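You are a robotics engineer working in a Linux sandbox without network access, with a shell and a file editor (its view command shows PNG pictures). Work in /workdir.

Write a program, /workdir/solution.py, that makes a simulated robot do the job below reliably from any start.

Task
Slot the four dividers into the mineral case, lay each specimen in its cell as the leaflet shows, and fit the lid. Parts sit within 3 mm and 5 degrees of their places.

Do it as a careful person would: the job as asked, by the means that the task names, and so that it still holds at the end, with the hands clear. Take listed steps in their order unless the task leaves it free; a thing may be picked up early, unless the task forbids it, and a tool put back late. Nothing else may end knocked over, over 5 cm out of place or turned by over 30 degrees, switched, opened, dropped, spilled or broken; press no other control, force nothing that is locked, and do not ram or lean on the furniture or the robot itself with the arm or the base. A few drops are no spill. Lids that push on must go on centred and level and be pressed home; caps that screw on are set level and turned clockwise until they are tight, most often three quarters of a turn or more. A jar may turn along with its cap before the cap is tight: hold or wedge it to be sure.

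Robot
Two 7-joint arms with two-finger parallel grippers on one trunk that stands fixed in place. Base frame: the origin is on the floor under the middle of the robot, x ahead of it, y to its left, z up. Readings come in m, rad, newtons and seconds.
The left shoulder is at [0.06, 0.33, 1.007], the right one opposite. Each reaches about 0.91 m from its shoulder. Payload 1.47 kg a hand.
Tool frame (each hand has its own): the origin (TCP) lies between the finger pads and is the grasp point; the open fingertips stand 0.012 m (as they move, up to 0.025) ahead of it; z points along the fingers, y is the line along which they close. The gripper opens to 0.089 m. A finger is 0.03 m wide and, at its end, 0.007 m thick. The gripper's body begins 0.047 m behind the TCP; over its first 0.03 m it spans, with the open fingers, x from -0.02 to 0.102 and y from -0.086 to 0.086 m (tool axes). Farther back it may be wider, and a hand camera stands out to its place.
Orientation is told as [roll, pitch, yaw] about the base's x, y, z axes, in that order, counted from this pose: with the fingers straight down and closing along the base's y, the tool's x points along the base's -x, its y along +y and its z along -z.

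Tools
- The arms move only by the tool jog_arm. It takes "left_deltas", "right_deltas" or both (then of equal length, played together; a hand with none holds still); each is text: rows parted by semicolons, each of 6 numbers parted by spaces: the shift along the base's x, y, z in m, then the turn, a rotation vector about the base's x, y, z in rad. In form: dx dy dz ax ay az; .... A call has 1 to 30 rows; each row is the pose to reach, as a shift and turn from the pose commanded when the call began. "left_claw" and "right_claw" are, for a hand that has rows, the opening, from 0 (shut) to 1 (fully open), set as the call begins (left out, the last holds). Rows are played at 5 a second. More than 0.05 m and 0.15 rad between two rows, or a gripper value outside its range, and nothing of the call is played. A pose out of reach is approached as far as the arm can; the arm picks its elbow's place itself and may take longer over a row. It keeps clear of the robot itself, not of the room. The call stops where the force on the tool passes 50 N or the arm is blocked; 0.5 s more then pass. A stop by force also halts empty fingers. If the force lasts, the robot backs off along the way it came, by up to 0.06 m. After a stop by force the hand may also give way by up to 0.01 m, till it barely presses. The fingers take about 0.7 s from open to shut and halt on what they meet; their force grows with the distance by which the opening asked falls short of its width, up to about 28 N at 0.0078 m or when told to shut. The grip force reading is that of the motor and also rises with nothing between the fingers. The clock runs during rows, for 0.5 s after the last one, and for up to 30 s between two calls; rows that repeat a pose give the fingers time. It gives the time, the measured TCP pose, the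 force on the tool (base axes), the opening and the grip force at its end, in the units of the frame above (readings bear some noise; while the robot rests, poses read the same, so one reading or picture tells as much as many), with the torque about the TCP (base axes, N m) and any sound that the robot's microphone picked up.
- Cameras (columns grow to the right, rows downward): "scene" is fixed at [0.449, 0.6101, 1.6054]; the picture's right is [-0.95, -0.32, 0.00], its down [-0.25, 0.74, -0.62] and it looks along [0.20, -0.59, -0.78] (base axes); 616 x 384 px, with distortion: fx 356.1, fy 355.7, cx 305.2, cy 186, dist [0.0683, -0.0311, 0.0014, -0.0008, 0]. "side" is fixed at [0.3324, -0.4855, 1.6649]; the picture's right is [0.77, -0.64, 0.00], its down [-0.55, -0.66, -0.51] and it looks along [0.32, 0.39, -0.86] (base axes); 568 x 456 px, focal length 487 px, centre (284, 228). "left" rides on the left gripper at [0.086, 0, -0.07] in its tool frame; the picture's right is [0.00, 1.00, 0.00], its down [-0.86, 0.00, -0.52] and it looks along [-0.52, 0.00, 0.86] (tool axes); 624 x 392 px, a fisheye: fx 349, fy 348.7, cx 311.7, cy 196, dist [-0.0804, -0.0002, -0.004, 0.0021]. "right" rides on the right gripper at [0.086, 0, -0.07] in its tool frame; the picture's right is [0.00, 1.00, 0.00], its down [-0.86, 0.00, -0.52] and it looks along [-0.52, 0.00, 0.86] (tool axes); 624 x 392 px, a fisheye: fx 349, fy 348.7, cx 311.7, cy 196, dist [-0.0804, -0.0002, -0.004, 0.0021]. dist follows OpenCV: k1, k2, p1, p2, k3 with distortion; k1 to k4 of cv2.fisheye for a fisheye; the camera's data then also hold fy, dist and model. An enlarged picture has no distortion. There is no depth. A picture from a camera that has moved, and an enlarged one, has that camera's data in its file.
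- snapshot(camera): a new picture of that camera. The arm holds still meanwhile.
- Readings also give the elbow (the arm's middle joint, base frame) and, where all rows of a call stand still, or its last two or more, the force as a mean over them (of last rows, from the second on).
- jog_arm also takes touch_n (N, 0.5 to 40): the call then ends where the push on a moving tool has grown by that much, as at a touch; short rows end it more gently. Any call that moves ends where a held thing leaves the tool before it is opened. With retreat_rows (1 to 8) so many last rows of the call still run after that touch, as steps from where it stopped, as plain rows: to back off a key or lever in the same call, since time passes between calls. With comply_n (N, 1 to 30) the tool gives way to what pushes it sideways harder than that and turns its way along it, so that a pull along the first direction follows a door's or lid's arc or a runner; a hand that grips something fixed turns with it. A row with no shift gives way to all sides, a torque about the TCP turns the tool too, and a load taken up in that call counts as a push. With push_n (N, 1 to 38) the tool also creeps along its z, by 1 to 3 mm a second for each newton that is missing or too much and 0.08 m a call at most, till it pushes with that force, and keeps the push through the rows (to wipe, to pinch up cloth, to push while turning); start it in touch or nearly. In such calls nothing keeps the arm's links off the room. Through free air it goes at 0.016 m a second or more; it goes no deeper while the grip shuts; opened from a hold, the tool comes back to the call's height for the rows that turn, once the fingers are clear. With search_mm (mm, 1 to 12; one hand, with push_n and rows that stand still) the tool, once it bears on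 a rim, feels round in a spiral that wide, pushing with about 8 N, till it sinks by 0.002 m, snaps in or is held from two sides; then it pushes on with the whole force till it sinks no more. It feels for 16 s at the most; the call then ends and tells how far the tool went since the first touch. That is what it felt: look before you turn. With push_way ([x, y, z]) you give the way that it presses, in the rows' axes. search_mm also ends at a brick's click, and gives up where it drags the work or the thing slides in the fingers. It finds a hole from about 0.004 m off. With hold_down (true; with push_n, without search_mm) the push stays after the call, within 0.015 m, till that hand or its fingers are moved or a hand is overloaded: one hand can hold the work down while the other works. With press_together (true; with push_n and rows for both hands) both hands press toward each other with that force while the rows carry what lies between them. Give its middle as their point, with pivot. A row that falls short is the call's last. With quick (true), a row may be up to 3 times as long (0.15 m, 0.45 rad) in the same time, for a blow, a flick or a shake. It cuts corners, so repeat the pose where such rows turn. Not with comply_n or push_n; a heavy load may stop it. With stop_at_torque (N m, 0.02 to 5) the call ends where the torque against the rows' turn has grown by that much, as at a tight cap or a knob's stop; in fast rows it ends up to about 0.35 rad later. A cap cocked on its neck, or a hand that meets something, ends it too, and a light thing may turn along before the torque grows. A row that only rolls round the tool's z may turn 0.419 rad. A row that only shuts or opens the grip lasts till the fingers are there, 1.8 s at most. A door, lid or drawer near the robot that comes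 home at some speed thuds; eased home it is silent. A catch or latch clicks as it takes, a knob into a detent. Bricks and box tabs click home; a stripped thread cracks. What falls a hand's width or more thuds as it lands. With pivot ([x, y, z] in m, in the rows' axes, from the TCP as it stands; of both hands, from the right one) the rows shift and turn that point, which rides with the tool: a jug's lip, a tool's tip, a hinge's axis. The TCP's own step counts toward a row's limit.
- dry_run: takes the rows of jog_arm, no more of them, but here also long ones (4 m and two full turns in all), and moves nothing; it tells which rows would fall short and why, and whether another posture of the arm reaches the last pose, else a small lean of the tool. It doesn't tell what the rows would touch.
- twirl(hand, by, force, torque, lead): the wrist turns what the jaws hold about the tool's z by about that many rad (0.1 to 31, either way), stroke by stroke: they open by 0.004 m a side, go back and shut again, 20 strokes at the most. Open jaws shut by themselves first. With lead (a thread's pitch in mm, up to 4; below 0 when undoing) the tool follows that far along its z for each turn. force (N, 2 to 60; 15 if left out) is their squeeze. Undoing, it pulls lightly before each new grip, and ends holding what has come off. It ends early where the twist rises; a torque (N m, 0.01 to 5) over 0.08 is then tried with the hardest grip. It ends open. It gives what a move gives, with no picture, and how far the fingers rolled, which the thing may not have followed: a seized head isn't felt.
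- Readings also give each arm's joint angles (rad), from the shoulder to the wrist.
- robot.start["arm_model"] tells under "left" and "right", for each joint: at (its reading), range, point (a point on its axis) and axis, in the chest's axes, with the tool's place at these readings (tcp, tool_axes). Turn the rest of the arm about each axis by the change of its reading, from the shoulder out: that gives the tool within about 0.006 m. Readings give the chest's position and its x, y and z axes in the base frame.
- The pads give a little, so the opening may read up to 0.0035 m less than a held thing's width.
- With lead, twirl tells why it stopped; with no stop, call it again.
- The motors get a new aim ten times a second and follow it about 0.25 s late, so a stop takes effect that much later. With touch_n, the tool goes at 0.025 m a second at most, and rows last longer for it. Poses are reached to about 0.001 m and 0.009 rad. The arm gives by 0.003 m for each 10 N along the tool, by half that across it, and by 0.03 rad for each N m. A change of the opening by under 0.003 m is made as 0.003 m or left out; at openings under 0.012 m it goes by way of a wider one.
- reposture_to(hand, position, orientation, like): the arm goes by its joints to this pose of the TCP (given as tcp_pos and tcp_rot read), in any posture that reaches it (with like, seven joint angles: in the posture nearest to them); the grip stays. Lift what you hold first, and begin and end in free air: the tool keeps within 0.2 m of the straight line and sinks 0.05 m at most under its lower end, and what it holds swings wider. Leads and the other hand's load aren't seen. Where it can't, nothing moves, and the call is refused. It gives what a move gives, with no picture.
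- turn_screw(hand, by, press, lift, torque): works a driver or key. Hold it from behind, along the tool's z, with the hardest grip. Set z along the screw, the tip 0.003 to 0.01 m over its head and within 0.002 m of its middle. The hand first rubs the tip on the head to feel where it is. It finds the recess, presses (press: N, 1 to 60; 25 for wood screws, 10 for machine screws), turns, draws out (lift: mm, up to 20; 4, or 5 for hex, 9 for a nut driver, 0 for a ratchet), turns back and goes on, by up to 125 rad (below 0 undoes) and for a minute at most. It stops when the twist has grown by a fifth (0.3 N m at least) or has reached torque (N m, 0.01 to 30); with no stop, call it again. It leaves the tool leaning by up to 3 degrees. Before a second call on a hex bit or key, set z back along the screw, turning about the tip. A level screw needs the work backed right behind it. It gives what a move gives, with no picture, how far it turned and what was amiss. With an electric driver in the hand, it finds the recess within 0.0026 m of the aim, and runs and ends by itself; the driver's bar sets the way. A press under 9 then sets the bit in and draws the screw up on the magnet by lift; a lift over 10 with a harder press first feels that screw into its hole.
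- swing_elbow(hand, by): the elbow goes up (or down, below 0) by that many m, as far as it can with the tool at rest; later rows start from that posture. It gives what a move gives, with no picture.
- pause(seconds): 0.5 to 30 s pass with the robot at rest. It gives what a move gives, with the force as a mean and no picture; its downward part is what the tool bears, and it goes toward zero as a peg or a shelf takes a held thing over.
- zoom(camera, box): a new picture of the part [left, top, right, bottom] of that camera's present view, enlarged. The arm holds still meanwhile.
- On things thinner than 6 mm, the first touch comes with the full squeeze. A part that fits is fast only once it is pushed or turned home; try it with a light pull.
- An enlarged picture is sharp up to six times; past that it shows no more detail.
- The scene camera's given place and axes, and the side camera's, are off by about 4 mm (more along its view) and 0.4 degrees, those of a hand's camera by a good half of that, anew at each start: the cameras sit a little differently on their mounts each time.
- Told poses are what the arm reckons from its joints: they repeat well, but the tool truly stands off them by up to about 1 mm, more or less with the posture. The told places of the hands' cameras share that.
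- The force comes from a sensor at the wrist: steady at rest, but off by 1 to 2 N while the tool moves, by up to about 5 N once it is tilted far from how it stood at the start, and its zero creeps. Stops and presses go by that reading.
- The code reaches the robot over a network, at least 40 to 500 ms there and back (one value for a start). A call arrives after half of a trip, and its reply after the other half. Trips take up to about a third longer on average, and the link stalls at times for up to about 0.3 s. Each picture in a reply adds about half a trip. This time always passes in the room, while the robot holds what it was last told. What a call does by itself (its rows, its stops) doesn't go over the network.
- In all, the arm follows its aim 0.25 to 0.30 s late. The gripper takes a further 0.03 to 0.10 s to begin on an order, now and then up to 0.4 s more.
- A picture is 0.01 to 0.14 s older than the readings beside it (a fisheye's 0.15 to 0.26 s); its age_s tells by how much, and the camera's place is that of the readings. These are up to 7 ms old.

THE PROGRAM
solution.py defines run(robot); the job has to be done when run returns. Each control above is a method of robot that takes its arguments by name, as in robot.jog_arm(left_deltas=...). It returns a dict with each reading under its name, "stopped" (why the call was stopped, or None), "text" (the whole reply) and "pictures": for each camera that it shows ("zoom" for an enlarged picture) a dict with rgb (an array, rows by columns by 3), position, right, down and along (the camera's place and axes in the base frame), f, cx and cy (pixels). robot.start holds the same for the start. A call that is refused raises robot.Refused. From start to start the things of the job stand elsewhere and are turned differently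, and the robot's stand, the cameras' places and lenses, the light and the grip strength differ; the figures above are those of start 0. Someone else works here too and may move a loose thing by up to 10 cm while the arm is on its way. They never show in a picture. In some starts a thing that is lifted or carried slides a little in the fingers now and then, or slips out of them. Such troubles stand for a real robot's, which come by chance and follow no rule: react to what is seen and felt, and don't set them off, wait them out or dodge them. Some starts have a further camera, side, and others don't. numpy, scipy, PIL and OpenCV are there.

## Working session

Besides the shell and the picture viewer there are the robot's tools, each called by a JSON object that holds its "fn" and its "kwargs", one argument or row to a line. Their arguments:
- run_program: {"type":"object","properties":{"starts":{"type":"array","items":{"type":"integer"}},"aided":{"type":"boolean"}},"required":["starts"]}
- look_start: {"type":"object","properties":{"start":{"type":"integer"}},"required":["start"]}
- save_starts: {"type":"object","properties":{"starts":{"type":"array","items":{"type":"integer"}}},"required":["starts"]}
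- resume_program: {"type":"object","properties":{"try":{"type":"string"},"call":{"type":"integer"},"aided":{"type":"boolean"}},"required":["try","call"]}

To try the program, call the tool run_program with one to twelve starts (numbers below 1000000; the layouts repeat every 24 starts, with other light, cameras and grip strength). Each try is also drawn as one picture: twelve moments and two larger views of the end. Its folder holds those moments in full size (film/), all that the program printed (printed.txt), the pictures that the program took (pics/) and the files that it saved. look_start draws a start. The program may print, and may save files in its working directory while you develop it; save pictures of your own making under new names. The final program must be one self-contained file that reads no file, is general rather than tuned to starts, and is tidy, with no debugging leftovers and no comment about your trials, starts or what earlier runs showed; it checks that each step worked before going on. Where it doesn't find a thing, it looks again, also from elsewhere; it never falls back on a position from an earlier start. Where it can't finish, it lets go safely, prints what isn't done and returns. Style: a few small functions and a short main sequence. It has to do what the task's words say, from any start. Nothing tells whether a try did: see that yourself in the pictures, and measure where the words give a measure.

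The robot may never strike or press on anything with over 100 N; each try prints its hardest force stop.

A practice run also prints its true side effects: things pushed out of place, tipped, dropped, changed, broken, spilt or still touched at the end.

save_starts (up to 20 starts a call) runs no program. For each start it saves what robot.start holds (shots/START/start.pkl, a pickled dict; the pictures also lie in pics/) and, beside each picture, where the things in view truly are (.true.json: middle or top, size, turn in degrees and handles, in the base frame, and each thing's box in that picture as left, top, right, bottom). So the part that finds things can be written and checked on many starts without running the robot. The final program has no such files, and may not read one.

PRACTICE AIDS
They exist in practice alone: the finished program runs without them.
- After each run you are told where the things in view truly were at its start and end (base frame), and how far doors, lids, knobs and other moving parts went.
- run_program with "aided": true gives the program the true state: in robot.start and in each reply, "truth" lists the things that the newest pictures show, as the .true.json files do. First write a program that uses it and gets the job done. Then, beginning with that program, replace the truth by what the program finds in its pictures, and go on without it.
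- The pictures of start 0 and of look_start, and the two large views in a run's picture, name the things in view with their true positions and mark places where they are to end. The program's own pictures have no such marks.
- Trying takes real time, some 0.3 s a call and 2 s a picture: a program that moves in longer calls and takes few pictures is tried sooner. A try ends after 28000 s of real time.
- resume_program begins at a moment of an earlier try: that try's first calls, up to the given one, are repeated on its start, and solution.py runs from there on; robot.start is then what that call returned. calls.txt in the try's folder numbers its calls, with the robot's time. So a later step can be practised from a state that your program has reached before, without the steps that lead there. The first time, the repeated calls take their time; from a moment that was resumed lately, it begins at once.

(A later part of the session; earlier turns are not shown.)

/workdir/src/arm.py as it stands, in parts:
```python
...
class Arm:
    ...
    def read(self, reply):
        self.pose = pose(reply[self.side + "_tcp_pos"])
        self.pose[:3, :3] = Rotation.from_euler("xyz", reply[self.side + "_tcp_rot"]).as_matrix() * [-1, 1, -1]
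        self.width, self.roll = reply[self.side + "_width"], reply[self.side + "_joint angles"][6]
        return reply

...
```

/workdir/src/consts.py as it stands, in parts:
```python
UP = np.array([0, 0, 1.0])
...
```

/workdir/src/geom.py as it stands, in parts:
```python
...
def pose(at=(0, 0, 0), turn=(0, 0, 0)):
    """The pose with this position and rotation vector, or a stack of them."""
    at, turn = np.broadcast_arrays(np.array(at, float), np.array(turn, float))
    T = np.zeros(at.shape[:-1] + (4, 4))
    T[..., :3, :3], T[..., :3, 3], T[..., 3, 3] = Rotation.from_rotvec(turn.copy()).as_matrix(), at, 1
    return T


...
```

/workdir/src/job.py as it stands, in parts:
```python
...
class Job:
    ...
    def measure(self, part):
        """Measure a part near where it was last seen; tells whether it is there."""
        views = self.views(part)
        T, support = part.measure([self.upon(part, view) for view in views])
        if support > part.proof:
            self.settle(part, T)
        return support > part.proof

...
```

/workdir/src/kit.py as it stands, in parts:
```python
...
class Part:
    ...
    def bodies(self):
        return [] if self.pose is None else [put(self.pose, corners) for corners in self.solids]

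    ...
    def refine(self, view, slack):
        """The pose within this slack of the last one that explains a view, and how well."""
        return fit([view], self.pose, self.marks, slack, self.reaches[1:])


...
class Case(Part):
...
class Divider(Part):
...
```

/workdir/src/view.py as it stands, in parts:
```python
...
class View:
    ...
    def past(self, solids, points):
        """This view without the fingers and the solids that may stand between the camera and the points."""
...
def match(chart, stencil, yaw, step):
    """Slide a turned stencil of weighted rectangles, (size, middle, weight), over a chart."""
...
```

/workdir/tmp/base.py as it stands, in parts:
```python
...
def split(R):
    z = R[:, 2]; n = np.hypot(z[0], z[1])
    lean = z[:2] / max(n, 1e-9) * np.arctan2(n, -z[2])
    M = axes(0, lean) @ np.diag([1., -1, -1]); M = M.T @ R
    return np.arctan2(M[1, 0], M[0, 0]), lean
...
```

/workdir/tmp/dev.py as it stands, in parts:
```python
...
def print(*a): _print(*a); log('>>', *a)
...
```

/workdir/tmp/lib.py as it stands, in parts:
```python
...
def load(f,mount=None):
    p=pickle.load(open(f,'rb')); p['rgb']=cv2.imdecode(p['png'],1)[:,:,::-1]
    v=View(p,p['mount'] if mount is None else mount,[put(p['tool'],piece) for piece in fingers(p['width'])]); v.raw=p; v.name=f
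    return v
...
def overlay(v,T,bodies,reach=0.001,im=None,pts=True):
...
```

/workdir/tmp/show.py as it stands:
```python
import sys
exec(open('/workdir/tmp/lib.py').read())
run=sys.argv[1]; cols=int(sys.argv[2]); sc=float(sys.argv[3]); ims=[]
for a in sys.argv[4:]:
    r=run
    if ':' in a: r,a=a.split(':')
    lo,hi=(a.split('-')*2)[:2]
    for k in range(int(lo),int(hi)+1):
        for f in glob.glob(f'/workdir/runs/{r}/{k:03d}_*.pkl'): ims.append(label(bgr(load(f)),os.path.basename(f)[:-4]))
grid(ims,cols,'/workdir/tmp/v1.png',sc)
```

```bash
cd /workdir; grep -n "^TAKE" runs/014_start0/log.txt | head -1; awk '/^TAKE/{f=1} f{print; n++} n>22{exit}' runs/014_start0/log.txt | cut -c1-250; ls runs/014_start0/*.pkl | sed -n 17,24p; python3 tmp/show.py 014_start0 2 1 21-22
```

```text
65:TAKE far long divider True width 3.9 (4.0) (0s)
TAKE far long divider True width 3.9 (4.0) (0s)
   c52 t161 l 66 [0.706  0.0112 0.832 ] [-1.57 -0.   -0.21] err [ 0.6 -0.2  0.6] [-2. -4. -3.] F [-0.1, 0.3, -0.5] w 0.0039 26.3 q567 [-0.583, 1.197, -0.953]   
   c53 look 21 sight_farlongd
  refine far long divider [706.3   4.4 814.2] yaw 89.7 tilt 0.9 support 0.79 d [ 0.  -1.1 -0.1] [-0.7  0.  -0.1] (0s)
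  refine case [676.4   6.8 748. ] yaw -0.0 tilt 0.0 support 0.03 d [0.5 0.9 0. ] [ 0.  0. -0.] (0s)
SIGHT far long divider [706.3   4.4 814.2] yaw 89.7 tilt 0.9 TRUE [0.705, 0.004, 0.815] yaw 180.0 tilt 0 (0s)
   c54 t163 l 2 [0.7059 0.0121 0.8211] [-1.57  0.   -0.2 ] err [ 0.5  0.9 -0.7] [ 3.  3. -6.] F [0.1, 0.3, -0.4] w 0.0039 25.7 q567 [-0.59, 1.199, -0.953]   
   c55 t165 l 31 [0.7059 0.0121 0.7841] [-1.57  0.   -0.2 ] err [-0.  -0.4 32.2] [ 7. -5.  3.] F [0.2, 0.2, 0.1] w 0.0039 25.9 q567 [-0.595, 1.173, -0.937] {'touch_n': 2.0} SHORT ["stopped in row 7 (left hand): the force on the tool changed by as muc
   c56 t166 l 3 [0.7059 0.0121 0.8321] [-1.57  0.   -0.2 ] err [-0.3 -0.1 -0.4] [-5.  0.  4.] F [0.1, 0.2, -0.4] w 0.0039 26.1 q567 [-0.578, 1.199, -0.944]   
   c57 look 22 sight_farlongd
  refine far long divider [705.4   5.2 813.2] yaw 90.2 tilt 0.5 support 0.79 d [ 0.  -0.5  0.4] [-0. -0. -0.] (0s)
  refine case [676.2   5.  748. ] yaw -0.0 tilt 0.0 support 0.05 d [ 0.2 -0.9 -0. ] [ 0. -0. -0.] (0s)
SIGHT far long divider [705.4   5.2 813.2] yaw 90.2 tilt 0.5 TRUE [0.705, 0.005, 0.814] yaw 180.0 tilt 0 (0s)
   c58 t167 l 2 [0.7059 0.0126 0.8207] [-1.57  0.   -0.2 ] err [-0.   0.3  0.3] [ 2.  4. -6.] F [-0.2, 0.2, -0.6] w 0.0039 25.8 q567 [-0.583, 1.196, -0.955]   
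   c59 t169 l 31 [0.7059 0.0126 0.7837] [-1.57  0.   -0.2 ] err [ 0.4 -0.1 32.4] [ 6. -5.  4.] F [-0.1, 0.2, 0.2] w 0.0039 26.0 q567 [-0.588, 1.173, -0.941] {'touch_n': 2.0} SHORT ["stopped in row 8 (left hand): the force on the tool changed by as mu
   c60 t170 l 3 [0.7059 0.0126 0.8317] [-1.57  0.   -0.2 ] err [-0.  -0.2 -0. ] [-3.  0.  4.] F [0.0, 0.2, -0.3] w 0.0039 26.2 q567 [-0.572, 1.199, -0.946]   
   c61 look 23 sight_farlongd
  refine far long divider [705.5   5.1 813.3] yaw 90.2 tilt 0.1 support 0.72 d [-0.  -0.6  0.1] [0.1 0.  0. ] (0s)
  refine case [676.1   4.9 748. ] yaw 0.0 tilt 0.0 support 0.03 d [ 0.1 -1.  -0. ] [-0. -0.  0.] (0s)
SIGHT far long divider [705.5   5.1 813.3] yaw 90.2 tilt 0.1 TRUE [0.705, 0.005, 0.814] yaw 180.0 tilt 1 (0s)
   c62 t172 l 2 [0.7059 0.0133 0.8206] [-1.57  0.   -0.2 ] err [ 0.4 -0.4  0.1] [-1.  0. -5.] F [0.2, 0.1, -0.6] w 0.0039 25.9 q567 [-0.576, 1.185, -0.956]   
   c63 t174 l 31 [0.7059 0.0133 0.7836] [-1.57  0.   -0.2 ] err [ 0.3  0.  32.6] [-1. -2.  4.] F [0.3, 0.1, 0.2] w 0.0039 26.4 q567 [-0.576, 1.169, -0.946] {'touch_n': 2.0} SHORT ["stopped in row 7 (left hand): the force on the tool changed by as muc
   c64 t175 l 3 [0.7059 0.0133 0.8316] [-1.57  0.   -0.2 ] err [-0.1  0.6  0. ] [-1. -3. -5.] F [0.1, 0.3, -0.4] w 0.0039 25.9 q567 [-0.567, 1.196, -0.956]   
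runs/014_start0/017_meas_farlongd.pkl
runs/014_start0/018_meas_farlongd.pkl
runs/014_start0/019_meas_farlongd.pkl
runs/014_start0/020_take_farlongd.pkl
runs/014_start0/021_sight_farlongd.pkl
runs/014_start0/022_sight_farlongd.pkl
runs/014_start0/023_sight_farlongd.pkl
runs/014_start0/024_sight_farlongd.pkl
```

View /workdir/tmp/v1.png

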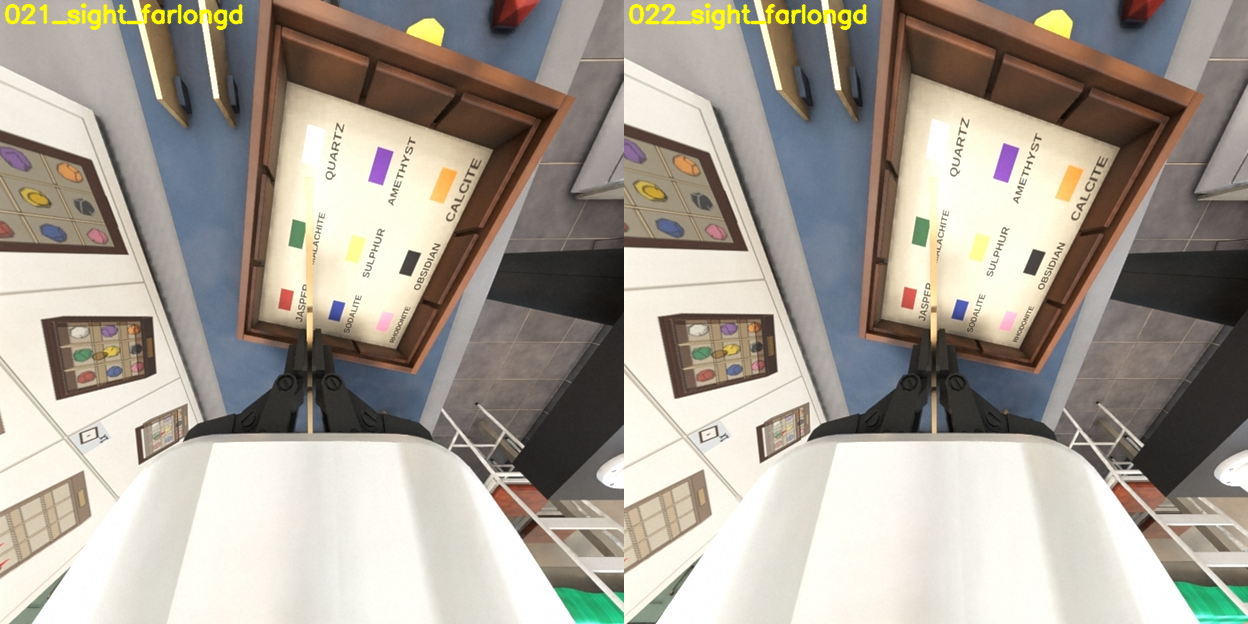

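```bash
cd /workdir; cat > tmp/t1.py <<'EOF'
exec(open('/workdir/tmp/lib.py').read())
v=load('runs/014_start0/021_sight_farlongd.pkl'); print(v.f,v.centre,v.rgb.shape, v.raw['along'], (v.raw['tool']).round(3))
c=Case(); c.pose=pose((.676,.0059,.748))
v=v.past([],c.bodies()[0])
im=overlay(v,c.pose,c.marks,0.004)
d=Divider('d',.207,(0,0),0); T=pose((.7063,.0044,.8142),np.radians(89.7)*UP)
im=overlay(v,T,d.marks,0.002,im)
print(c.refine(v,(0.003, 0.003, 0.0003, 0.001, 0.001, 0.01)), c.measure([v]))
cv2.imwrite('tmp/v1.png',cv2.resize(im[:450,100:],None,fx=2,fy=2))
EOF
python3 tmp/t1.py
```

```text
145.5 [311.3 311.3] (624, 624, 3) [ 0.0053  0.3255 -0.9456] [[-0.003 -1.     0.     0.706]
 [-0.977  0.003 -0.212  0.011]
 [ 0.212 -0.001 -0.977  0.833]
 [ 0.     0.     0.     1.   ]]
(array([[ 0.99999926, -0.0012147 , -0.00000614,  0.6759946 ],
       [ 0.0012147 ,  0.99999926,  0.00000505,  0.00610623],
       [ 0.00000614, -0.00000506,  1.        ,  0.7479894 ],
       [ 0.        ,  0.        ,  0.        ,  1.        ]]), 0.029940119760479042) (array([[ 0.99999938,  0.00078549, -0.00079376,  0.67485022],
       [-0.00078443,  0.9999988 ,  0.00133243,  0.00560624],
       [ 0.0007948 , -0.00133181,  0.9999988 ,  0.74682578],
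       [ 0.        ,  0.        ,  0.        ,  1.        ]]), 0.041666666666666664)
```

View /workdir/tmp/v1.png

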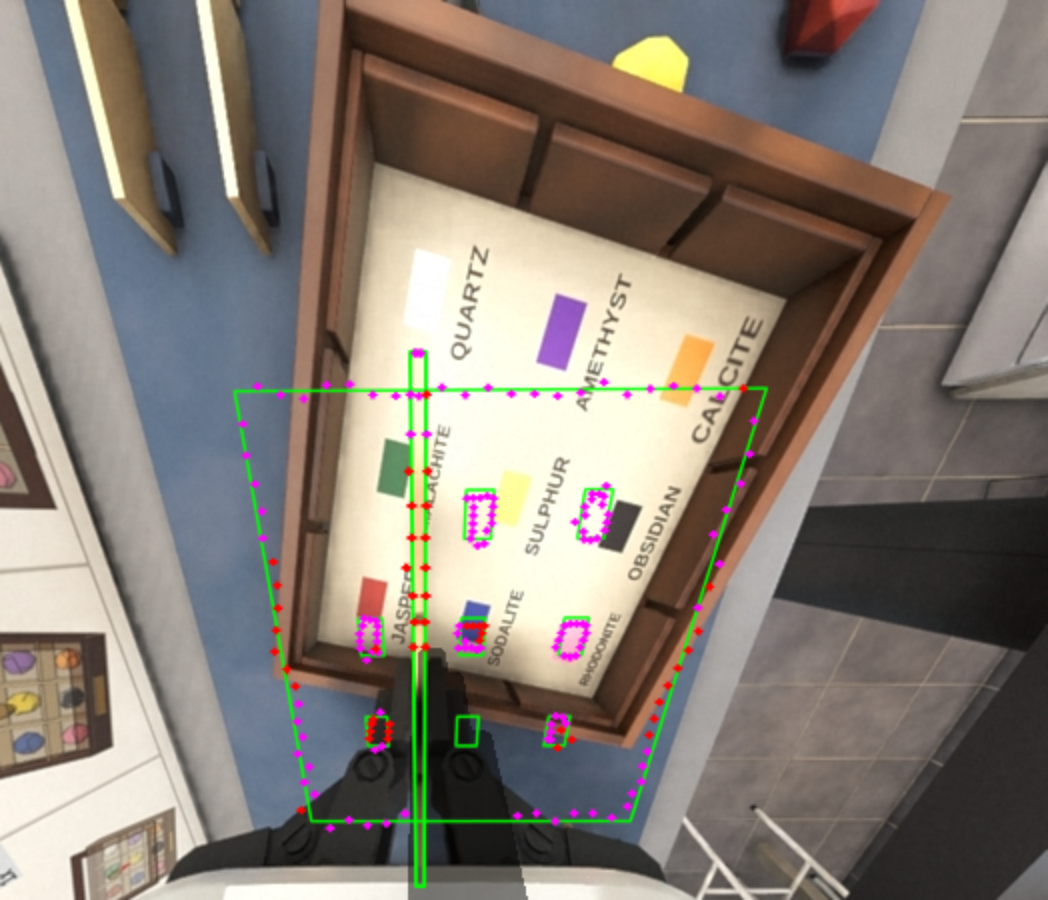

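```bash
cd /workdir; grep -v "^   c" runs/014_start3/log.txt | grep -v "^  fit" | cut -c1-200 | sed -n 2,50p
```

```text
CALIB right True [  0.7  -0.3 -10.3] [ 0.  -0.1 -1.5] case [675.5 -94.8 748. ] yaw 0.2 tilt 0.0 (1s)
CALIB left True [-0.5  0.   1. ] [ 2.5  3.4 -1.9] case [674.9 -94.2 748. ] yaw -0.1 tilt 0.0 (1s)
MEASURE far long divider True [589.4 170.4 759.6] yaw -90.1 tilt 0.5 TRUE [0.59, 0.17, 0.76] yaw 0.0 tilt 0  (1s)
ROUTE far long divider right seat cost 0.6 w 4.0+23.3 take [ 1.57 -0.01  0.17] hold [1.57 0.   0.17] (4s)
  refine far long divider [589.6 169.9 759.7] yaw -89.8 tilt 0.5 support 1.00 d [ 0.2 -0.5  0.1] [-0.   0.   0.3] (0s)
TAKE far long divider True width 0.0 (4.0) (0s)
DELIVER far long divider off [-0.2 -0.2 45.3] mm [ 0.   0.1 -0. ] deg (0s)
  refine case [675.3 -94.9 748. ] yaw 0.2 tilt 0.0 support 0.73 d [ 0.4 -0.7 -0. ] [ 0.  -0.   0.3] (0s)
MEASURE far long divider False [704.7 -94.  813.8] yaw -90.1 tilt 0.1 TRUE [0.59, 0.168, 0.765] yaw 0.0 tilt 8 off [-0.8 -0.6 45.3] mm [ 0.   0.1 -0.3] deg (1s)
MEASURE far long divider True [588.8 168.6 766.7] yaw -89.5 tilt 14.4 TRUE [0.59, 0.168, 0.765] yaw 0.0 tilt 8  (1s)
ROUTE far long divider right seat cost 1.7 w 4.0+23.9 take [ 1.54 -0.22  0.41] hold [ 1.57 -0.    0.37] (3s)
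  refine far long divider [589.2 167.  766.5] yaw -89.2 tilt 14.4 support 0.72 d [ 0.4 -1.6 -0.2] [ 0.1 -0.   0.2] (0s)
TAKE far long divider True width 4.0 (4.0) (0s)
  refine far long divider [705.5 -94.1 815.3] yaw -89.8 tilt 0.8 support 0.64 d [-0.5  0.4  1.6] [ 0.7 -0.   0.1] (0s)
  refine case [675.3 -94.9 748. ] yaw 0.3 tilt 0.0 support 0.83 d [-0.1  0.  -0. ] [0.  0.  0.1] (0s)
SIGHT far long divider [705.5 -94.1 815.3] yaw -89.8 tilt 0.8 TRUE [0.705, -0.094, 0.812] yaw 0.0 tilt 4 (0s)
  refine far long divider [705.4 -95.  814.5] yaw -89.8 tilt 0.3 support 0.70 d [ 0.  -0.5  0.6] [0.3 0.  0. ] (0s)
  refine case [674.9 -95.2 748.1] yaw 0.2 tilt 0.0 support 0.86 d [-0.3 -0.4  0.1] [ 0.   0.  -0.1] (0s)
SIGHT far long divider [705.4 -95.  814.5] yaw -89.8 tilt 0.3 TRUE [0.705, -0.094, 0.81] yaw 0.0 tilt 3 (0s)
  refine far long divider [705.  -94.3 813.7] yaw -89.7 tilt 0.1 support 0.68 d [-0.  -0.3  0.2] [0.2 0.  0. ] (0s)
  refine case [675.2 -95.1 748. ] yaw 0.3 tilt 0.0 support 0.81 d [ 0.2  0.1 -0. ] [0. 0. 0.] (0s)
SIGHT far long divider [705.  -94.3 813.7] yaw -89.7 tilt 0.1 TRUE [0.705, -0.093, 0.81] yaw 0.0 tilt 3 (0s)
  refine far long divider [705.3 -94.6 814.1] yaw -89.4 tilt 0.6 support 0.68 d [ 0.  -0.2  0.3] [ 0.1  0.  -0. ] (0s)
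  refine case [674.8 -95.  748. ] yaw 0.2 tilt 0.0 support 0.87 d [-0.3  0.1 -0. ] [ 0.  0. -0.] (0s)
SIGHT far long divider [705.3 -94.6 814.1] yaw -89.4 tilt 0.6 TRUE [0.706, -0.093, 0.81] yaw 0.0 tilt 3 (0s)
  refine far long divider [704.7 -95.2 813.7] yaw -89.9 tilt 0.3 support 0.68 d [-0.  -0.2  0.1] [ 0.2 -0.  -0. ] (0s)
  refine case [675.  -95.3 748. ] yaw 0.2 tilt 0.0 support 0.83 d [ 0.1 -0.3  0. ] [0. 0. 0.] (0s)
SIGHT far long divider [704.7 -95.2 813.7] yaw -89.9 tilt 0.3 TRUE [0.705, -0.094, 0.809] yaw 0.0 tilt 2 (0s)
  refine far long divider [704.6 -95.4 814.1] yaw -89.8 tilt 0.4 support 0.64 d [ 0.  -0.5  0.5] [0.3 0.  0. ] (0s)
  refine case [674.9 -95.2 748. ] yaw 0.3 tilt 0.0 support 0.89 d [-0.1  0.1  0. ] [0. 0. 0.] (0s)
SIGHT far long divider [704.6 -95.4 814.1] yaw -89.8 tilt 0.4 TRUE [0.705, -0.094, 0.809] yaw 0.0 tilt 2 (0s)
  refine far long divider [705.1 -94.9 813.1] yaw -89.9 tilt 0.2 support 0.61 d [ 0.  -0.2  0.1] [0.3 0.  0. ] (0s)
  refine case [675.1 -95.3 748. ] yaw 0.3 tilt 0.0 support 0.83 d [ 0.2 -0.1 -0. ] [0. 0. 0.] (0s)
SIGHT far long divider [705.1 -94.9 813.1] yaw -89.9 tilt 0.2 TRUE [0.705, -0.093, 0.808] yaw 0.0 tilt 2 (0s)
  refine far long divider [704.7 -94.2 813.5] yaw -89.3 tilt 0.2 support 0.68 d [-0.   0.4  0.1] [0.3 0.  0. ] (0s)
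  refine case [675.1 -95.2 748. ] yaw 0.3 tilt 0.0 support 0.83 d [ 0.1  0.  -0. ] [ 0.  0. -0.] (0s)
SIGHT far long divider [704.7 -94.2 813.5] yaw -89.3 tilt 0.2 TRUE [0.705, -0.093, 0.808] yaw 0.0 tilt 2 (0s)
DELIVER far long divider off [-0.4  0.4 31.1] mm [ 0.1  0.2 -0.3] deg (1s)
  refine case [674.9 -94.7 748.1] yaw 0.2 tilt 0.0 support 0.68 d [-0.2  0.5  0.1] [ 0.  0. -0.] (0s)
MEASURE far long divider True [701.9 -96.8 782.3] yaw -88.9 tilt 16.0 TRUE [0.705, -0.09, 0.784] yaw -1.0 tilt 9 off [ 2.2 -3.  13.8] mm [-14.6   6.5   0.9] deg (1s)
ROUTE far long divider right seat cost 1.7 w 4.0+23.9 take [ 1.56 -0.18  0.42] hold [ 1.57 -0.    0.31] (2s)
  refine far long divider [702.2 -97.  782.2] yaw -89.3 tilt 16.0 support 0.71 d [ 0.2 -0.3 -0.1] [-0.1  0.  -0.4] (0s)
TAKE far long divider True width 4.0 (4.0) (0s)
  refine far long divider [704.3 -95.2 814.6] yaw -89.3 tilt 0.7 support 0.64 d [-0.6 -0.   0.9] [ 0.9 -0.   0.1] (0s)
  refine case [674.7 -95.3 748. ] yaw 0.2 tilt 0.0 support 0.91 d [-0.2 -0.5  0. ] [ 0.  0. -0.] (0s)
SIGHT far long divider [704.3 -95.2 814.6] yaw -89.3 tilt 0.7 TRUE [0.705, -0.088, 0.814] yaw 1.0 tilt 2 (0s)
  refine far long divider [704.2 -95.6 815.2] yaw -89.8 tilt 1.0 support 0.68 d [-0.   0.1  1. ] [0.9 0.  0. ] (0s)
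  refine case [674.9 -95.4 747.9] yaw 0.3 tilt 0.0 support 0.85 d [ 0.2 -0.1 -0.1] [0.  0.  0.1] (0s)
SIGHT far long divider [704.2 -95.6 815.2] yaw -89.8 tilt 1.0 TRUE [0.704, -0.088, 0.814] yaw 0.0 tilt 3 (0s)
```

```bash
cd /workdir; grep -n "left the tool" runs/014_start{0,3}/log.txt | cut -c1-420; grep -v "^   c" runs/014_start3/log.txt | grep -v "^  fit" | awk '/INSTALL right short/{f=1} f' | cut -c1-190 | head -48
```

```text
runs/014_start3/log.txt:65:   c52 t166 r 5 [0.5896 0.1653 0.8278] [ 1.57 -0.    0.17] err [ 0.   0.4 -0.7] [ 0. -0.  2.] F [-0.3, 0.2, -0.1] w 0.0 18.7 q567 [-0.243, 1.093, -0.764]  SHORT ['stopped in row 5 (right hand): the held thing left the tool; the commanded pose is now the measured one']
runs/014_start3/log.txt:648:   c418 t824 r 5 [ 0.7048 -0.1067  0.8496] [ 1.57 -0.17  0.38] err [-0.3  0.4  1.1] [ 3.  2. -2.] F [-0.1, -0.5, 0.1] w 0.0 17.1 q567 [0.044, 1.312, -1.335]  SHORT ['stopped in row 5 (right hand): the held thing left the tool; the commanded pose is now the measured one']
runs/014_start3/log.txt:704:   c460 t945 l 17 [ 0.645  -0.0906  0.8316] [-1.57  0.   -0.18] err [-0.5 -0.1 -0.2] [ 4.  0. -2.] F [-0.7, 0.8, -0.3] w 0.0 18.9 q567 [-0.279, 1.107, -0.876]  SHORT ['stopped in row 17 (left hand): the held thing left the tool; the commanded pose is now the measured one']
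INSTALL right short divider False call 969 t 1925 (44s)
>> Not done: right short divider
MEASURE quartz False [ 720.  -492.   758.5] yaw 0.0 tilt 0.0 TRUE [0.724, -0.497, 0.754] yaw -87.0 tilt 28  (1s)
MEASURE quartz True [ 723.8 -497.6  754.4] yaw -86.4 tilt 26.9 TRUE [0.724, -0.497, 0.754] yaw -87.0 tilt 28  (1s)
ROUTE quartz right seat cost 2.2 w 32.6+24.0 take [-2.44  0.12  0.33] hold [-0.9   0.14  0.11] (2s)
  refine quartz [ 724.3 -498.   754.4] yaw -86.3 tilt 26.9 support 1.00 d [ 0.5 -0.4  0. ] [ 0.1 -0.1  0. ] (0s)
TAKE quartz True width 31.6 (32.6) (0s)
  refine quartz [ 742.9 -170.1  810.7] yaw 0.5 tilt 3.8 support 0.69 d [ 0.2  0.6 -1.3] [ 1.5 -3.5 -0.1] (0s)
  refine case [ 678.2 -104.3  747.9] yaw 0.5 tilt 0.0 support 0.30 d [-0.8 -1.4 -0.1] [ 0.  -0.  -0.2] (0s)
SIGHT quartz [ 742.9 -170.1  810.7] yaw 0.6 tilt 3.4 TRUE [0.743, -0.171, 0.811] yaw 1.0 tilt 4 (0s)
DELIVER quartz off [ 0.3 -0.1  0. ] mm [-0.1 -0.2  0.1] deg (0s)
  refine case [ 678.5 -104.9  748. ] yaw 0.4 tilt 0.0 support 0.34 d [-0.6 -2.   0. ] [ 0.   0.  -0.4] (0s)
MEASURE quartz True [ 742.7 -171.   767.1] yaw 0.6 tilt 0.6 TRUE [0.743, -0.171, 0.767] yaw 1.0 tilt 0 off [-0.2 -0.9  0.1] mm [ 0.5 -0.2 -0.1] deg (1s)
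INSTALL quartz True call 1016 t 2062 (6s)
MEASURE malachite True [ 560.9 -284.8  759.4] yaw 26.8 tilt 0.1 TRUE [0.561, -0.285, 0.759] yaw 27.0 tilt 0  (1s)
ROUTE malachite right REST [ 0.598 -0.263] cost 0.2 w 34.8+24.0 take [ 0.92 -0.   -0.07] hold [ 0.47 -0.04 -0.06] (14s)
  refine malachite [ 560.  -284.6  759.3] yaw 26.9 tilt 0.1 support 1.00 d [-0.8  0.1 -0. ] [0.  0.  0.1] (0s)
TAKE malachite True width 34.8 (34.8) (0s)
  refine malachite [ 597.7 -263.   812.4] yaw 1.1 tilt 0.3 support 0.91 d [-0.5  0.2 -0.6] [0.1 0.1 0.1] (0s)
  refine case [ 678.  -101.6  748. ] yaw 0.6 tilt 0.0 support 0.29 d [-1.   1.3  0. ] [-0.   0.  -0.2] (0s)
SIGHT malachite [ 597.7 -263.   812.4] yaw 1.1 tilt 0.3 TRUE [0.599, -0.263, 0.813] yaw 1.0 tilt 0 (0s)
DELIVER malachite off [-146.4 -158.4   -8.5] mm [ 0.2 -0.  -0.2] deg (0s)
MEASURE malachite True [ 599.1 -262.5  759. ] yaw 0.7 tilt 0.6 TRUE [0.599, -0.262, 0.759] yaw 1.0 tilt 0  (1s)
ROUTE malachite right REST [ 0.638 -0.263] cost 0.2 w 35.0+23.8 take [0.58 0.03 0.01] hold [0.58 0.03 0.02] (85s)
  refine malachite [ 598.3 -262.   759. ] yaw 0.7 tilt 0.6 support 0.94 d [-0.7  0.5  0. ] [-0.  -0.1 -0. ] (0s)
TAKE malachite True width 35.2 (35.0) (0s)
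  refine malachite [ 636.9 -263.1  810.3] yaw 0.5 tilt 1.4 support 0.90 d [-0.8  0.4 -2.8] [ 1.3 -1.  -0.1] (0s)
  refine case [ 677.9 -102.7  748. ] yaw 0.2 tilt 0.0 support 0.29 d [-1.2  0.2  0. ] [-0.   0.  -0.5] (0s)
SIGHT malachite [ 636.9 -263.1  810.3] yaw 0.5 tilt 1.4 TRUE [0.638, -0.263, 0.811] yaw 0.0 tilt 0 (0s)
DELIVER malachite off [-106.4 -158.8    9.5] mm [ 0.1  0.6 -0.2] deg (0s)
MEASURE malachite True [ 633.8 -262.6  759.3] yaw 24.3 tilt 0.7 TRUE [0.634, -0.263, 0.759] yaw 24.0 tilt 0  (1s)
ROUTE malachite right seat cost 118.0 w 30.2+20.0 take [1.99 0.15 0.03] hold [ 1.58  0.16 -0.02] (65s)
INSTALL malachite False call 1058 t 2202 (167s)
>> Not done: malachite
MEASURE jasper True [ 628.5 -433.3  759.5] yaw 5.1 tilt 0.1 TRUE [0.629, -0.433, 0.759] yaw 5.0 tilt 0  (1s)
ROUTE jasper right seat cost 2.6 w 33.0+14.5 take [-0.55  0.13  0.11] hold [-0.62  0.14  0.1 ] (1s)
  refine jasper [ 628.9 -433.3  759.1] yaw 5.0 tilt 0.1 support 1.00 d [ 0.4  0.  -0.3] [-0.  -0.  -0.1] (0s)
TAKE jasper True width 32.8 (33.0) (0s)
  refine jasper [740.4 -33.7 811.3] yaw 2.8 tilt 1.9 support 0.91 d [-0.1  0.8 -0.3] [-1.6  0.6  1.9] (0s)
  refine case [ 679.3 -101.8  748.1] yaw 0.4 tilt 0.0 support 0.26 d [0.3 1.1 0.1] [-0.  -0.  -0.3] (0s)
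SIGHT jasper [740.4 -33.7 811.3] yaw 2.8 tilt 1.9 TRUE [0.74, -0.035, 0.812] yaw 1.0 tilt 0 (0s)
DELIVER jasper off [0.3 0.3 0.4] mm [ 0.  -0.1 -0. ] deg (0s)
  refine case [678.5 -99.2 747.8] yaw 0.4 tilt 0.0 support 0.53 d [-0.6  3.7 -0.2] [-0.  -0.  -0.3] (0s)
MEASURE jasper True [741.3 -34.2 767. ] yaw -0.7 tilt 0.8 TRUE [0.742, -0.034, 0.767] yaw 0.0 tilt 0 off [ 0.3 -3.4 -0. ] mm [-0.1  0.8 -1.1] deg (1s)
ROUTE jasper right REST [0.556 0.157] cost 3.0 w 33.1+4.8 take [-0.66  0.18  0.03] hold [-0.64  0.19  0.04] (8s)
  refine jasper [741.7 -33.7 767.1] yaw -0.5 tilt 0.8 support 0.94 d [0.4 0.5 0.1] [-0.  -0.   0.2] (0s)
TAKE jasper True width 33.2 (33.1) (0s)
  refine jasper [556.6 156.4 812.3] yaw 1.1 tilt 1.9 support 0.95 d [ 0.6  0.4 -0.8] [-1.5 -1.6  0.9] (0s)
```

```bash
cd /workdir; grep -E "^(TAKE|DELIVER|MEASURE|INSTALL)|left the tool" runs/014_start3/log.txt | grep -v "MEASURE.*False" | awk '/INSTALL right short/{exit} {print}' | sed -E 's/err.*SHORT//' | cut -c1-175 | head -70
```

```text
MEASURE far long divider True [589.4 170.4 759.6] yaw -90.1 tilt 0.5 TRUE [0.59, 0.17, 0.76] yaw 0.0 tilt 0  (1s)
   c52 t166 r 5 [0.5896 0.1653 0.8278] [ 1.57 -0.    0.17]  ['stopped in row 5 (right hand): the held thing left the tool; the commanded pose is now the measured one']
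TAKE far long divider True width 0.0 (4.0) (0s)
DELIVER far long divider off [-0.2 -0.2 45.3] mm [ 0.   0.1 -0. ] deg (0s)
MEASURE far long divider True [588.8 168.6 766.7] yaw -89.5 tilt 14.4 TRUE [0.59, 0.168, 0.765] yaw 0.0 tilt 8  (1s)
TAKE far long divider True width 4.0 (4.0) (0s)
DELIVER far long divider off [-0.4  0.4 31.1] mm [ 0.1  0.2 -0.3] deg (1s)
MEASURE far long divider True [701.9 -96.8 782.3] yaw -88.9 tilt 16.0 TRUE [0.705, -0.09, 0.784] yaw -1.0 tilt 9 off [ 2.2 -3.  13.8] mm [-14.6   6.5   0.9] deg (1s)
TAKE far long divider True width 4.0 (4.0) (0s)
DELIVER far long divider off [-1.   0.4 31.2] mm [-0.1  0.2  0.1] deg (1s)
MEASURE far long divider True [702.3 -94.2 783.4] yaw -88.7 tilt 16.9 TRUE [0.705, -0.087, 0.784] yaw 0.0 tilt 9 off [-0.6 -2.8 14.9] mm [-14.4   8.8   1.1] deg (1s)
TAKE far long divider True width 4.0 (4.0) (0s)
DELIVER far long divider off [-0.   0.5 31. ] mm [-0.2  0.6 -0.1] deg (1s)
MEASURE far long divider True [702.4 -94.3 784.8] yaw -88.7 tilt 16.6 TRUE [0.705, -0.087, 0.784] yaw 0.0 tilt 9 off [-0.6 -2.6 16.3] mm [-14.1   8.8   1.1] deg (1s)
TAKE far long divider True width 4.0 (4.0) (0s)
DELIVER far long divider off [-0.1  0.1 22.3] mm [ 0.2 -0.2 -0.1] deg (1s)
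MEASURE far long divider True [702.5 -94.5 782.9] yaw -88.8 tilt 17.1 TRUE [0.705, -0.088, 0.784] yaw 0.0 tilt 9 off [-0.2 -2.7 14.4] mm [-14.7   8.8   0.9] deg (1s)
TAKE far long divider True width 4.0 (4.0) (0s)
DELIVER far long divider off [-0.6  1.  30.4] mm [-0.3  0.2  0.3] deg (1s)
MEASURE far long divider True [702.1 -96.5 782.5] yaw -88.4 tilt 16.1 TRUE [0.705, -0.086, 0.784] yaw 0.0 tilt 9 off [ 1.8 -2.9 14. ] mm [-14.8   6.4   1.4] deg (1s)
TAKE far long divider True width 4.0 (4.0) (0s)
DELIVER far long divider off [ 0.1  0.4 29.4] mm [ 0.   0.2 -0.1] deg (1s)
MEASURE far long divider True [702.9 -91.6 783.7] yaw -88.7 tilt 16.8 TRUE [0.706, -0.084, 0.784] yaw 0.0 tilt 9 off [-3.  -2.2 15.2] mm [-14.2   8.9   1.1] deg (1s)
TAKE far long divider True width 4.0 (4.0) (0s)
DELIVER far long divider off [-0.2 -0.2 27.8] mm [-0.3  0.2  0.2] deg (1s)
MEASURE far long divider True [702.1 -97.1 782.2] yaw -88.2 tilt 15.8 TRUE [0.705, -0.086, 0.784] yaw 0.0 tilt 9 off [ 2.1 -2.9 13.7] mm [-14.3   6.6   1.5] deg (1s)
   c418 t824 r 5 [ 0.7048 -0.1067  0.8496] [ 1.57 -0.17  0.38]  ['stopped in row 5 (right hand): the held thing left the tool; the commanded pose is now the measured one']
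TAKE far long divider True width 0.0 (4.0) (0s)
DELIVER far long divider off [-0.5 -0.1 45.5] mm [ 0.  -0.1  0.1] deg (0s)
MEASURE far long divider True [ 866.9 -135.8  743.6] yaw 85.9 tilt 89.7 TRUE [0.69, -0.09, 0.774] yaw -5.0 tilt 89  (1s)
INSTALL far long divider False call 446 t 896 (47s)
MEASURE near long divider True [548.9 170.3 761. ] yaw -90.0 tilt 0.3 TRUE [0.549, 0.17, 0.76] yaw 0.0 tilt 0  (1s)
TAKE near long divider True width 4.0 (4.0) (0s)
   c460 t945 l 17 [ 0.645  -0.0906  0.8316] [-1.57  0.   -0.18]  ['stopped in row 17 (left hand): the held thing left the tool; the commanded pose is now the measured one']
DELIVER near long divider off [ 0.  -0.6 44.7] mm [ 0.   0.2 -0.1] deg (0s)
MEASURE near long divider True [ 697.3 -491.5  737.8] yaw 0.2 tilt 24.9 TRUE [0.69, -0.09, 0.774] yaw -5.0 tilt 89  (1s)
INSTALL near long divider False call 519 t 1098 (42s)
MEASURE left short divider True [ 809.4 -359.7  760.6] yaw -89.7 tilt 0.8 TRUE [0.81, -0.36, 0.76] yaw 0.0 tilt 0  (1s)
TAKE left short divider True width 4.0 (4.0) (0s)
DELIVER left short divider off [ 0.1 -0.  33.1] mm [-0.  -0.   0.1] deg (1s)
MEASURE left short divider True [674.8 -77.7 782.2] yaw 0.4 tilt 89.2 TRUE [0.675, -0.078, 0.782] yaw 90.0 tilt 90 off [ -0.1 -15.7  13.7] mm [89.2  0.6  0.6] deg (1s)
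INSTALL left short divider False call 573 t 1214 (40s)
MEASURE right short divider True [ 767.2 -360.3  760.5] yaw -89.9 tilt 6.9 TRUE [0.768, -0.36, 0.76] yaw 0.0 tilt 0  (1s)
TAKE right short divider True width 4.0 (4.0) (0s)
DELIVER right short divider off [ 0.1 -0.6 33.8] mm [0.4 0.4 0.1] deg (1s)
MEASURE right short divider True [ 674.1 -132.5  782.3] yaw -0.5 tilt 5.2 TRUE [0.674, -0.13, 0.782] yaw 89.0 tilt 5 off [ 0.1 -2.6 13.8] mm [-5.1 -1.4 -0.1] deg (1s)
TAKE right short divider True width 4.0 (4.0) (0s)
DELIVER right short divider off [ 1.2  0.1 33.3] mm [ 0.1 -0.   0.1] deg (1s)
MEASURE right short divider True [ 675.5 -136.7  787.6] yaw -1.5 tilt 8.8 TRUE [0.675, -0.135, 0.787] yaw 89.0 tilt 9 off [ 1.7 -3.1 19.1] mm [-4.4 -7.6 -1. ] deg (1s)
TAKE right short divider True width 4.0 (4.0) (0s)
DELIVER right short divider off [ 0.2 -1.4 33.1] mm [ 0.2  0.1 -0.2] deg (1s)
MEASURE right short divider True [ 674.4 -135.8  782.4] yaw 0.0 tilt 2.1 TRUE [0.674, -0.136, 0.782] yaw 90.0 tilt 2 off [ 0.3 -0.4 13.9] mm [ 1.9 -0.8  0.1] deg (1s)
TAKE right short divider True width 4.0 (4.0) (0s)
DELIVER right short divider off [ 0.3 -0.1 18.8] mm [-0.  -0.   0.1] deg (1s)
MEASURE right short divider True [ 674.5 -135.9  782.6] yaw 0.2 tilt 0.9 TRUE [0.675, -0.136, 0.782] yaw 90.0 tilt 1 off [ 0.1 -0.2 14.1] mm [ 0.3 -0.9  0.1] deg (1s)
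TAKE right short divider True width 4.0 (4.0) (0s)
DELIVER right short divider off [ 0.6  0.1 33.1] mm [-0.3 -0.2 -0.1] deg (1s)
MEASURE right short divider True [ 678.5 -136.9  787.5] yaw 0.2 tilt 7.9 TRUE [0.678, -0.137, 0.787] yaw 90.0 tilt 8 off [ 1.6 -1.  19. ] mm [ 2.  -7.7 -0.2] deg (1s)
TAKE right short divider True width 4.0 (4.0) (0s)
DELIVER right short divider off [ 0.1 -0.1 34.2] mm [-0.  -0.2  0.2] deg (1s)
MEASURE right short divider True [ 676.7 -136.4  782. ] yaw 0.5 tilt 2.8 TRUE [0.677, -0.136, 0.782] yaw 90.0 tilt 3 off [-0.1 -0.7 13.5] mm [ 0.7 -2.7  0.1] deg (1s)
TAKE right short divider True width 4.0 (4.0) (0s)
DELIVER right short divider off [ 1.  -0.1 33.8] mm [-0.   0.3 -0.1] deg (1s)
MEASURE right short divider True [ 678.8 -136.8  787.7] yaw 0.4 tilt 8.0 TRUE [0.679, -0.137, 0.787] yaw 90.0 tilt 8 off [ 0.8 -0.8 19.2] mm [ 2.2 -7.7 -0.1] deg (1s)
TAKE right short divider True width 4.0 (4.0) (0s)
DELIVER right short divider off [-0.1 -0.1 31.9] mm [ 0.1 -0.  -0. ] deg (1s)
MEASURE right short divider True [ 678.6 -132.4  788.7] yaw 2.3 tilt 27.8 TRUE [0.679, -0.137, 0.786] yaw 90.0 tilt 7 off [-0.8  4.5 20.2] mm [27.  -6.5  1.5] deg (1s)
TAKE right short divider False width 28.1 (4.0) (0s)
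MEASURE right short divider True [ 677.8 -123.6  802.3] yaw 10.8 tilt 116.5 TRUE [0.679, -0.132, 0.786] yaw 90.0 tilt 7 off [-1.6 13.3 33.8] mm [116.5  -4.8   6.3] deg (1s)
```

```bash
cd /workdir; grep -nE "look [0-9]+ meas|^MEASURE" runs/014_start3/log.txt | grep -B4 "MEASURE.*True" | cut -c1-110 | awk '/look/{l=l" "$(NF-1)} /MEASURE/{print l, $0; l=""}' | head -24 | cut -c1-130
```

```text
 17 18 19 57:MEASURE far long divider True [589.4 170.4 759.6] yaw -90.1 tilt 0.5 TRUE [0.59, 0.17, 0.76] yaw 0.0 tilt 0
 78:MEASURE far long divider False [704.7 -94.  813.8] yaw -90.1 tilt 0.1 TRUE [0.59, 0.168, 0.765] yaw 0.0 til
 31 32 33 99:MEASURE far long divider True [588.8 168.6 766.7] yaw -89.5 tilt 14.4 TRUE [0.59, 0.168, 0.765] yaw 0.0 til
 43 44 45 46 177:MEASURE far long divider True [701.9 -96.8 782.3] yaw -88.9 tilt 16.0 TRUE [0.705, -0.09, 0.784] yaw -1.0 
 56 57 58 59 254:MEASURE far long divider True [702.3 -94.2 783.4] yaw -88.7 tilt 16.9 TRUE [0.705, -0.087, 0.784] yaw 0.0 
 69 70 71 72 331:MEASURE far long divider True [702.4 -94.3 784.8] yaw -88.7 tilt 16.6 TRUE [0.705, -0.087, 0.784] yaw 0.0 
 82 83 84 85 410:MEASURE far long divider True [702.5 -94.5 782.9] yaw -88.8 tilt 17.1 TRUE [0.705, -0.088, 0.784] yaw 0.0 
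 95 96 97 98 487:MEASURE far long divider True [702.1 -96.5 782.5] yaw -88.4 tilt 16.1 TRUE [0.705, -0.086, 0.784] yaw 0.0 
 108 109 110 111 564:MEASURE far long divider True [702.9 -91.6 783.7] yaw -88.7 tilt 16.8 TRUE [0.706, -0.084, 0.784] yaw 0.0 
 121 122 123 124 641:MEASURE far long divider True [702.1 -97.1 782.2] yaw -88.2 tilt 15.8 TRUE [0.705, -0.086, 0.784] yaw 0.0 
 661:MEASURE far long divider False [704.9 -94.4 814. ] yaw -89.6 tilt 0.1 TRUE [0.69, -0.09, 0.774] yaw -5.0 t
 136 137 138 683:MEASURE far long divider True [ 866.9 -135.8  743.6] yaw 85.9 tilt 89.7 TRUE [0.69, -0.09, 0.774] yaw -5.0
 139 140 141 695:MEASURE near long divider True [548.9 170.3 761. ] yaw -90.0 tilt 0.3 TRUE [0.549, 0.17, 0.76] yaw 0.0 til
 766:MEASURE near long divider False [ 686. -494.  760.] yaw -3.0 tilt 0.0 TRUE [0.69, -0.09, 0.774] yaw -5.0 t
 168 169 170 774:MEASURE near long divider True [ 697.3 -491.5  737.8] yaw 0.2 tilt 24.9 TRUE [0.69, -0.09, 0.774] yaw -5.0
 171 172 173 785:MEASURE left short divider True [ 809.4 -359.7  760.6] yaw -89.7 tilt 0.8 TRUE [0.81, -0.36, 0.76] yaw 0.0
 183 184 185 186 862:MEASURE left short divider True [674.8 -77.7 782.2] yaw 0.4 tilt 89.2 TRUE [0.675, -0.078, 0.782] yaw 90.0
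 187 188 189 873:MEASURE right short divider True [ 767.2 -360.3  760.5] yaw -89.9 tilt 6.9 TRUE [0.768, -0.36, 0.76] yaw 0
 199 200 201 202 950:MEASURE right short divider True [ 674.1 -132.5  782.3] yaw -0.5 tilt 5.2 TRUE [0.674, -0.13, 0.782] yaw 8
 212 213 214 215 1028:MEASURE right short divider True [ 675.5 -136.7  787.6] yaw -1.5 tilt 8.8 TRUE [0.675, -0.135, 0.787] yaw
 225 226 227 228 1106:MEASURE right short divider True [ 674.4 -135.8  782.4] yaw 0.0 tilt 2.1 TRUE [0.674, -0.136, 0.782] yaw 
 238 239 240 241 1185:MEASURE right short divider True [ 674.5 -135.9  782.6] yaw 0.2 tilt 0.9 TRUE [0.675, -0.136, 0.782] yaw 
 251 252 253 254 1263:MEASURE right short divider True [ 678.5 -136.9  787.5] yaw 0.2 tilt 7.9 TRUE [0.678, -0.137, 0.787] yaw 
 264 265 266 267 1341:MEASURE right short divider True [ 676.7 -136.4  782. ] yaw 0.5 tilt 2.8 TRUE [0.677, -0.136, 0.782] yaw 
```

```bash
cd /workdir; python3 tmp/show.py 014_start3 3 0.8 31-33 43-45
```

```text
(no output)
```

View /workdir/tmp/v1.png

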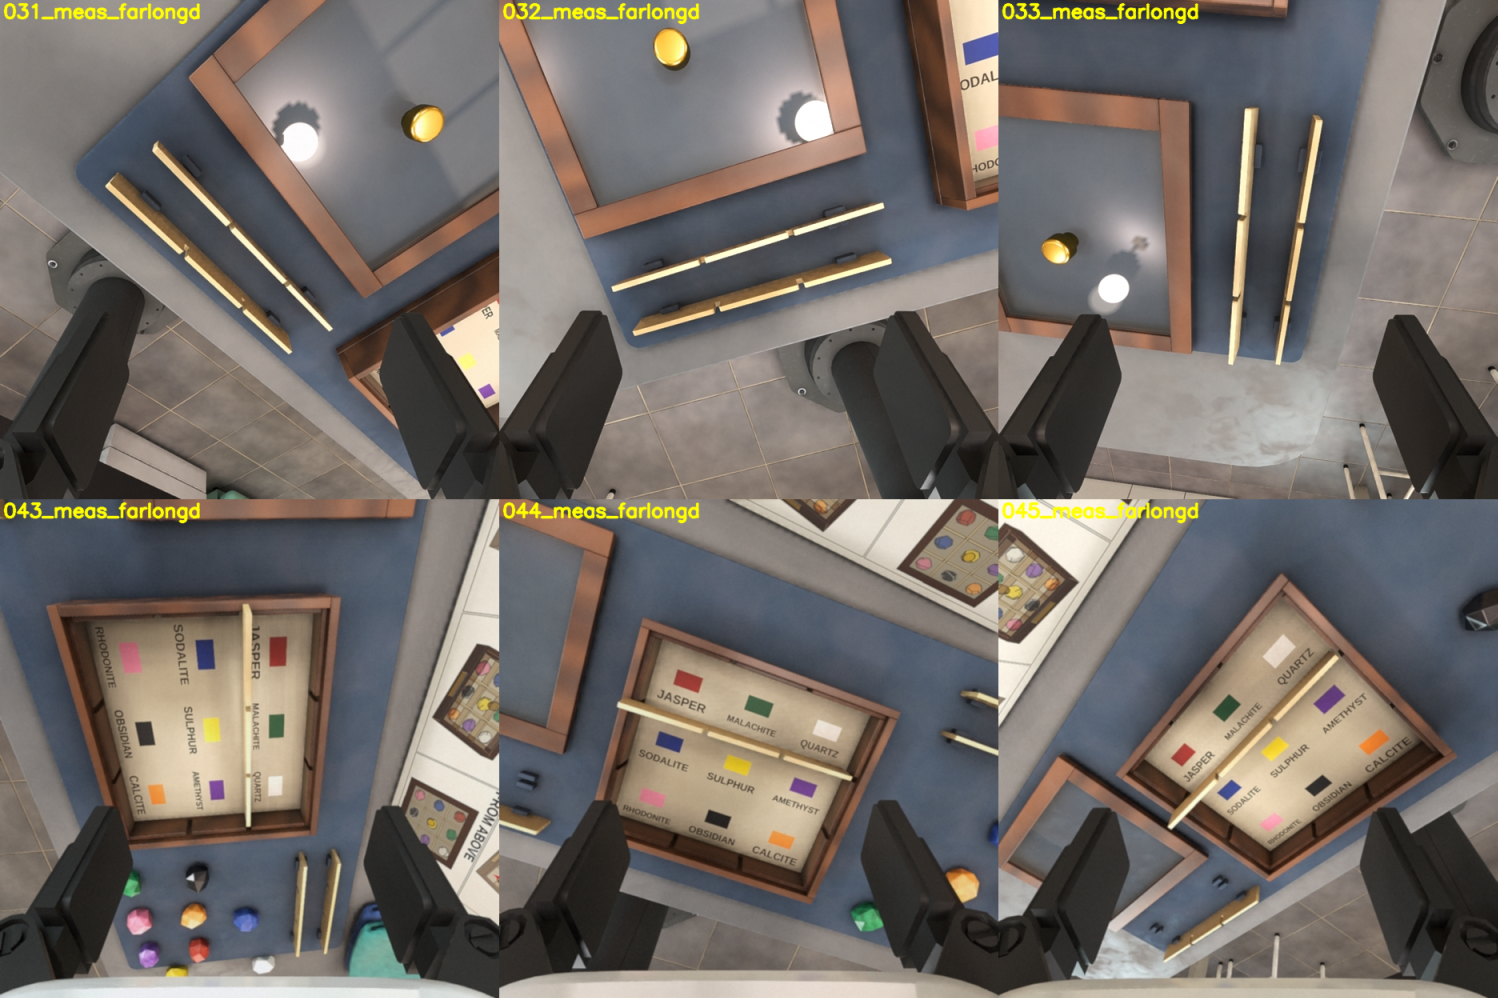

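```bash
cd /workdir; cat > tmp/t2.py <<'EOF'
import re,numpy as np,sys
np.set_printoptions(precision=2,suppress=True)
for f in sys.argv[1:]:
  for side in 'lr':
    E=[];N=[]
    for l in open(f):
        m=re.match(r'   c\d+ t\d+ (\w) (\d+) .*?err \[(.*?)\] \[(.*?)\]',l)
        if m and m[1]==side:
            e=np.array((m[3]+' '+m[4]).split(),float); E.append(e*np.nan if 'SHORT' in l else e); N.append(int(m[2]))
    E=np.array(E); ok=~np.isnan(E[1:,0]+E[:-1,0])
    print(f,side,len(E),'mean',np.nanmean(E,0),'std',np.nanstd(E,0),'ac',np.array([np.corrcoef(E[1:,k][ok],E[:-1,k][ok])[0,1] for k in range(6)]))
EOF
python3 tmp/t2.py runs/014_start0/log.txt runs/014_start3/log.txt runs/013_start0/log.txt; head -5 runs/014_start3/calls.txt | cut -c1-300
```

```text
runs/014_start0/log.txt l 445 mean [ 0.3   0.17  0.14  1.81  0.63 -0.26] std [0.43 0.38 0.41 3.77 3.68 3.77] ac [-0.15 -0.19 -0.38 -0.14 -0.2  -0.4 ]
runs/014_start0/log.txt r 1140 mean [-0.02  0.26  0.08  1.08  0.56  0.23] std [0.45 0.51 0.47 3.33 3.71 3.38] ac [-0.25 -0.1  -0.3  -0.15 -0.23 -0.38]
runs/014_start3/log.txt l 95 mean [ 0.36 -0.09  0.16 -0.7  -0.11 -0.46] std [0.45 0.34 0.4  2.91 3.01 3.62] ac [-0.11 -0.36 -0.26 -0.1  -0.27 -0.52]
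runs/014_start3/log.txt r 961 mean [-0.05  0.05  0.01 -0.07 -0.07 -0.26] std [0.41 0.43 0.43 3.22 3.24 3.18] ac [-0.3  -0.32 -0.3  -0.21 -0.3  -0.41]
runs/013_start0/log.txt l 1 mean [ 0.3  0.2  0.3 -2.   1.  -8. ] std [0. 0. 0. 0. 0. 0.] ac [nan nan nan nan nan nan]
runs/013_start0/log.txt r 228 mean [ 0.01  0.04  0.04  0.26 -0.19 -0.05] std [0.36 0.43 0.35 3.07 3.01 2.91] ac [-0.55 -0.45 -0.35 -0.23 -0.28 -0.23]
1 6.7 s jog_arm
2 12.2 s jog_arm
3 19.0 s jog_arm
4 23.3 s jog_arm
5 23.5 s zoom
numpy/lib/_function_base_impl.py:571: RuntimeWarning: Mean of empty slice.
  avg = a.mean(axis, **keepdims_kw)
numpy/_core/_methods.py:136: RuntimeWarning: invalid value encountered in divide
  ret = um.true_divide(
numpy/lib/_function_base_impl.py:3057: RuntimeWarning: Degrees of freedom <= 0 for slice
  c = cov(x, y, rowvar, dtype=dtype)
numpy/lib/_function_base_impl.py:2914: RuntimeWarning: divide by zero encountered in divide
  c *= np.true_divide(1, fact)
numpy/lib/_function_base_impl.py:2914: RuntimeWarning: invalid value encountered in multiply
  c *= np.true_divide(1, fact)
```

```bash
cd /workdir; ls runs/014_start3/film | head -20; python3 - <<'EOF'
import cv2,glob
f=sorted(glob.glob('/workdir/runs/014_start3/film/*'))
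print([cv2.imread(x).shape for x in f][:3])
EOF
```

```text
00_0s.png
01_72s.png
02_194s.png
03_321s.png
04_496s.png
05_775s.png
06_1203s.png
07_1503s.png
08_1854s.png
09_2286s.png
10_3132s.png
11_3591s.png
[(400, 640, 3), (400, 640, 3), (400, 640, 3)]
```

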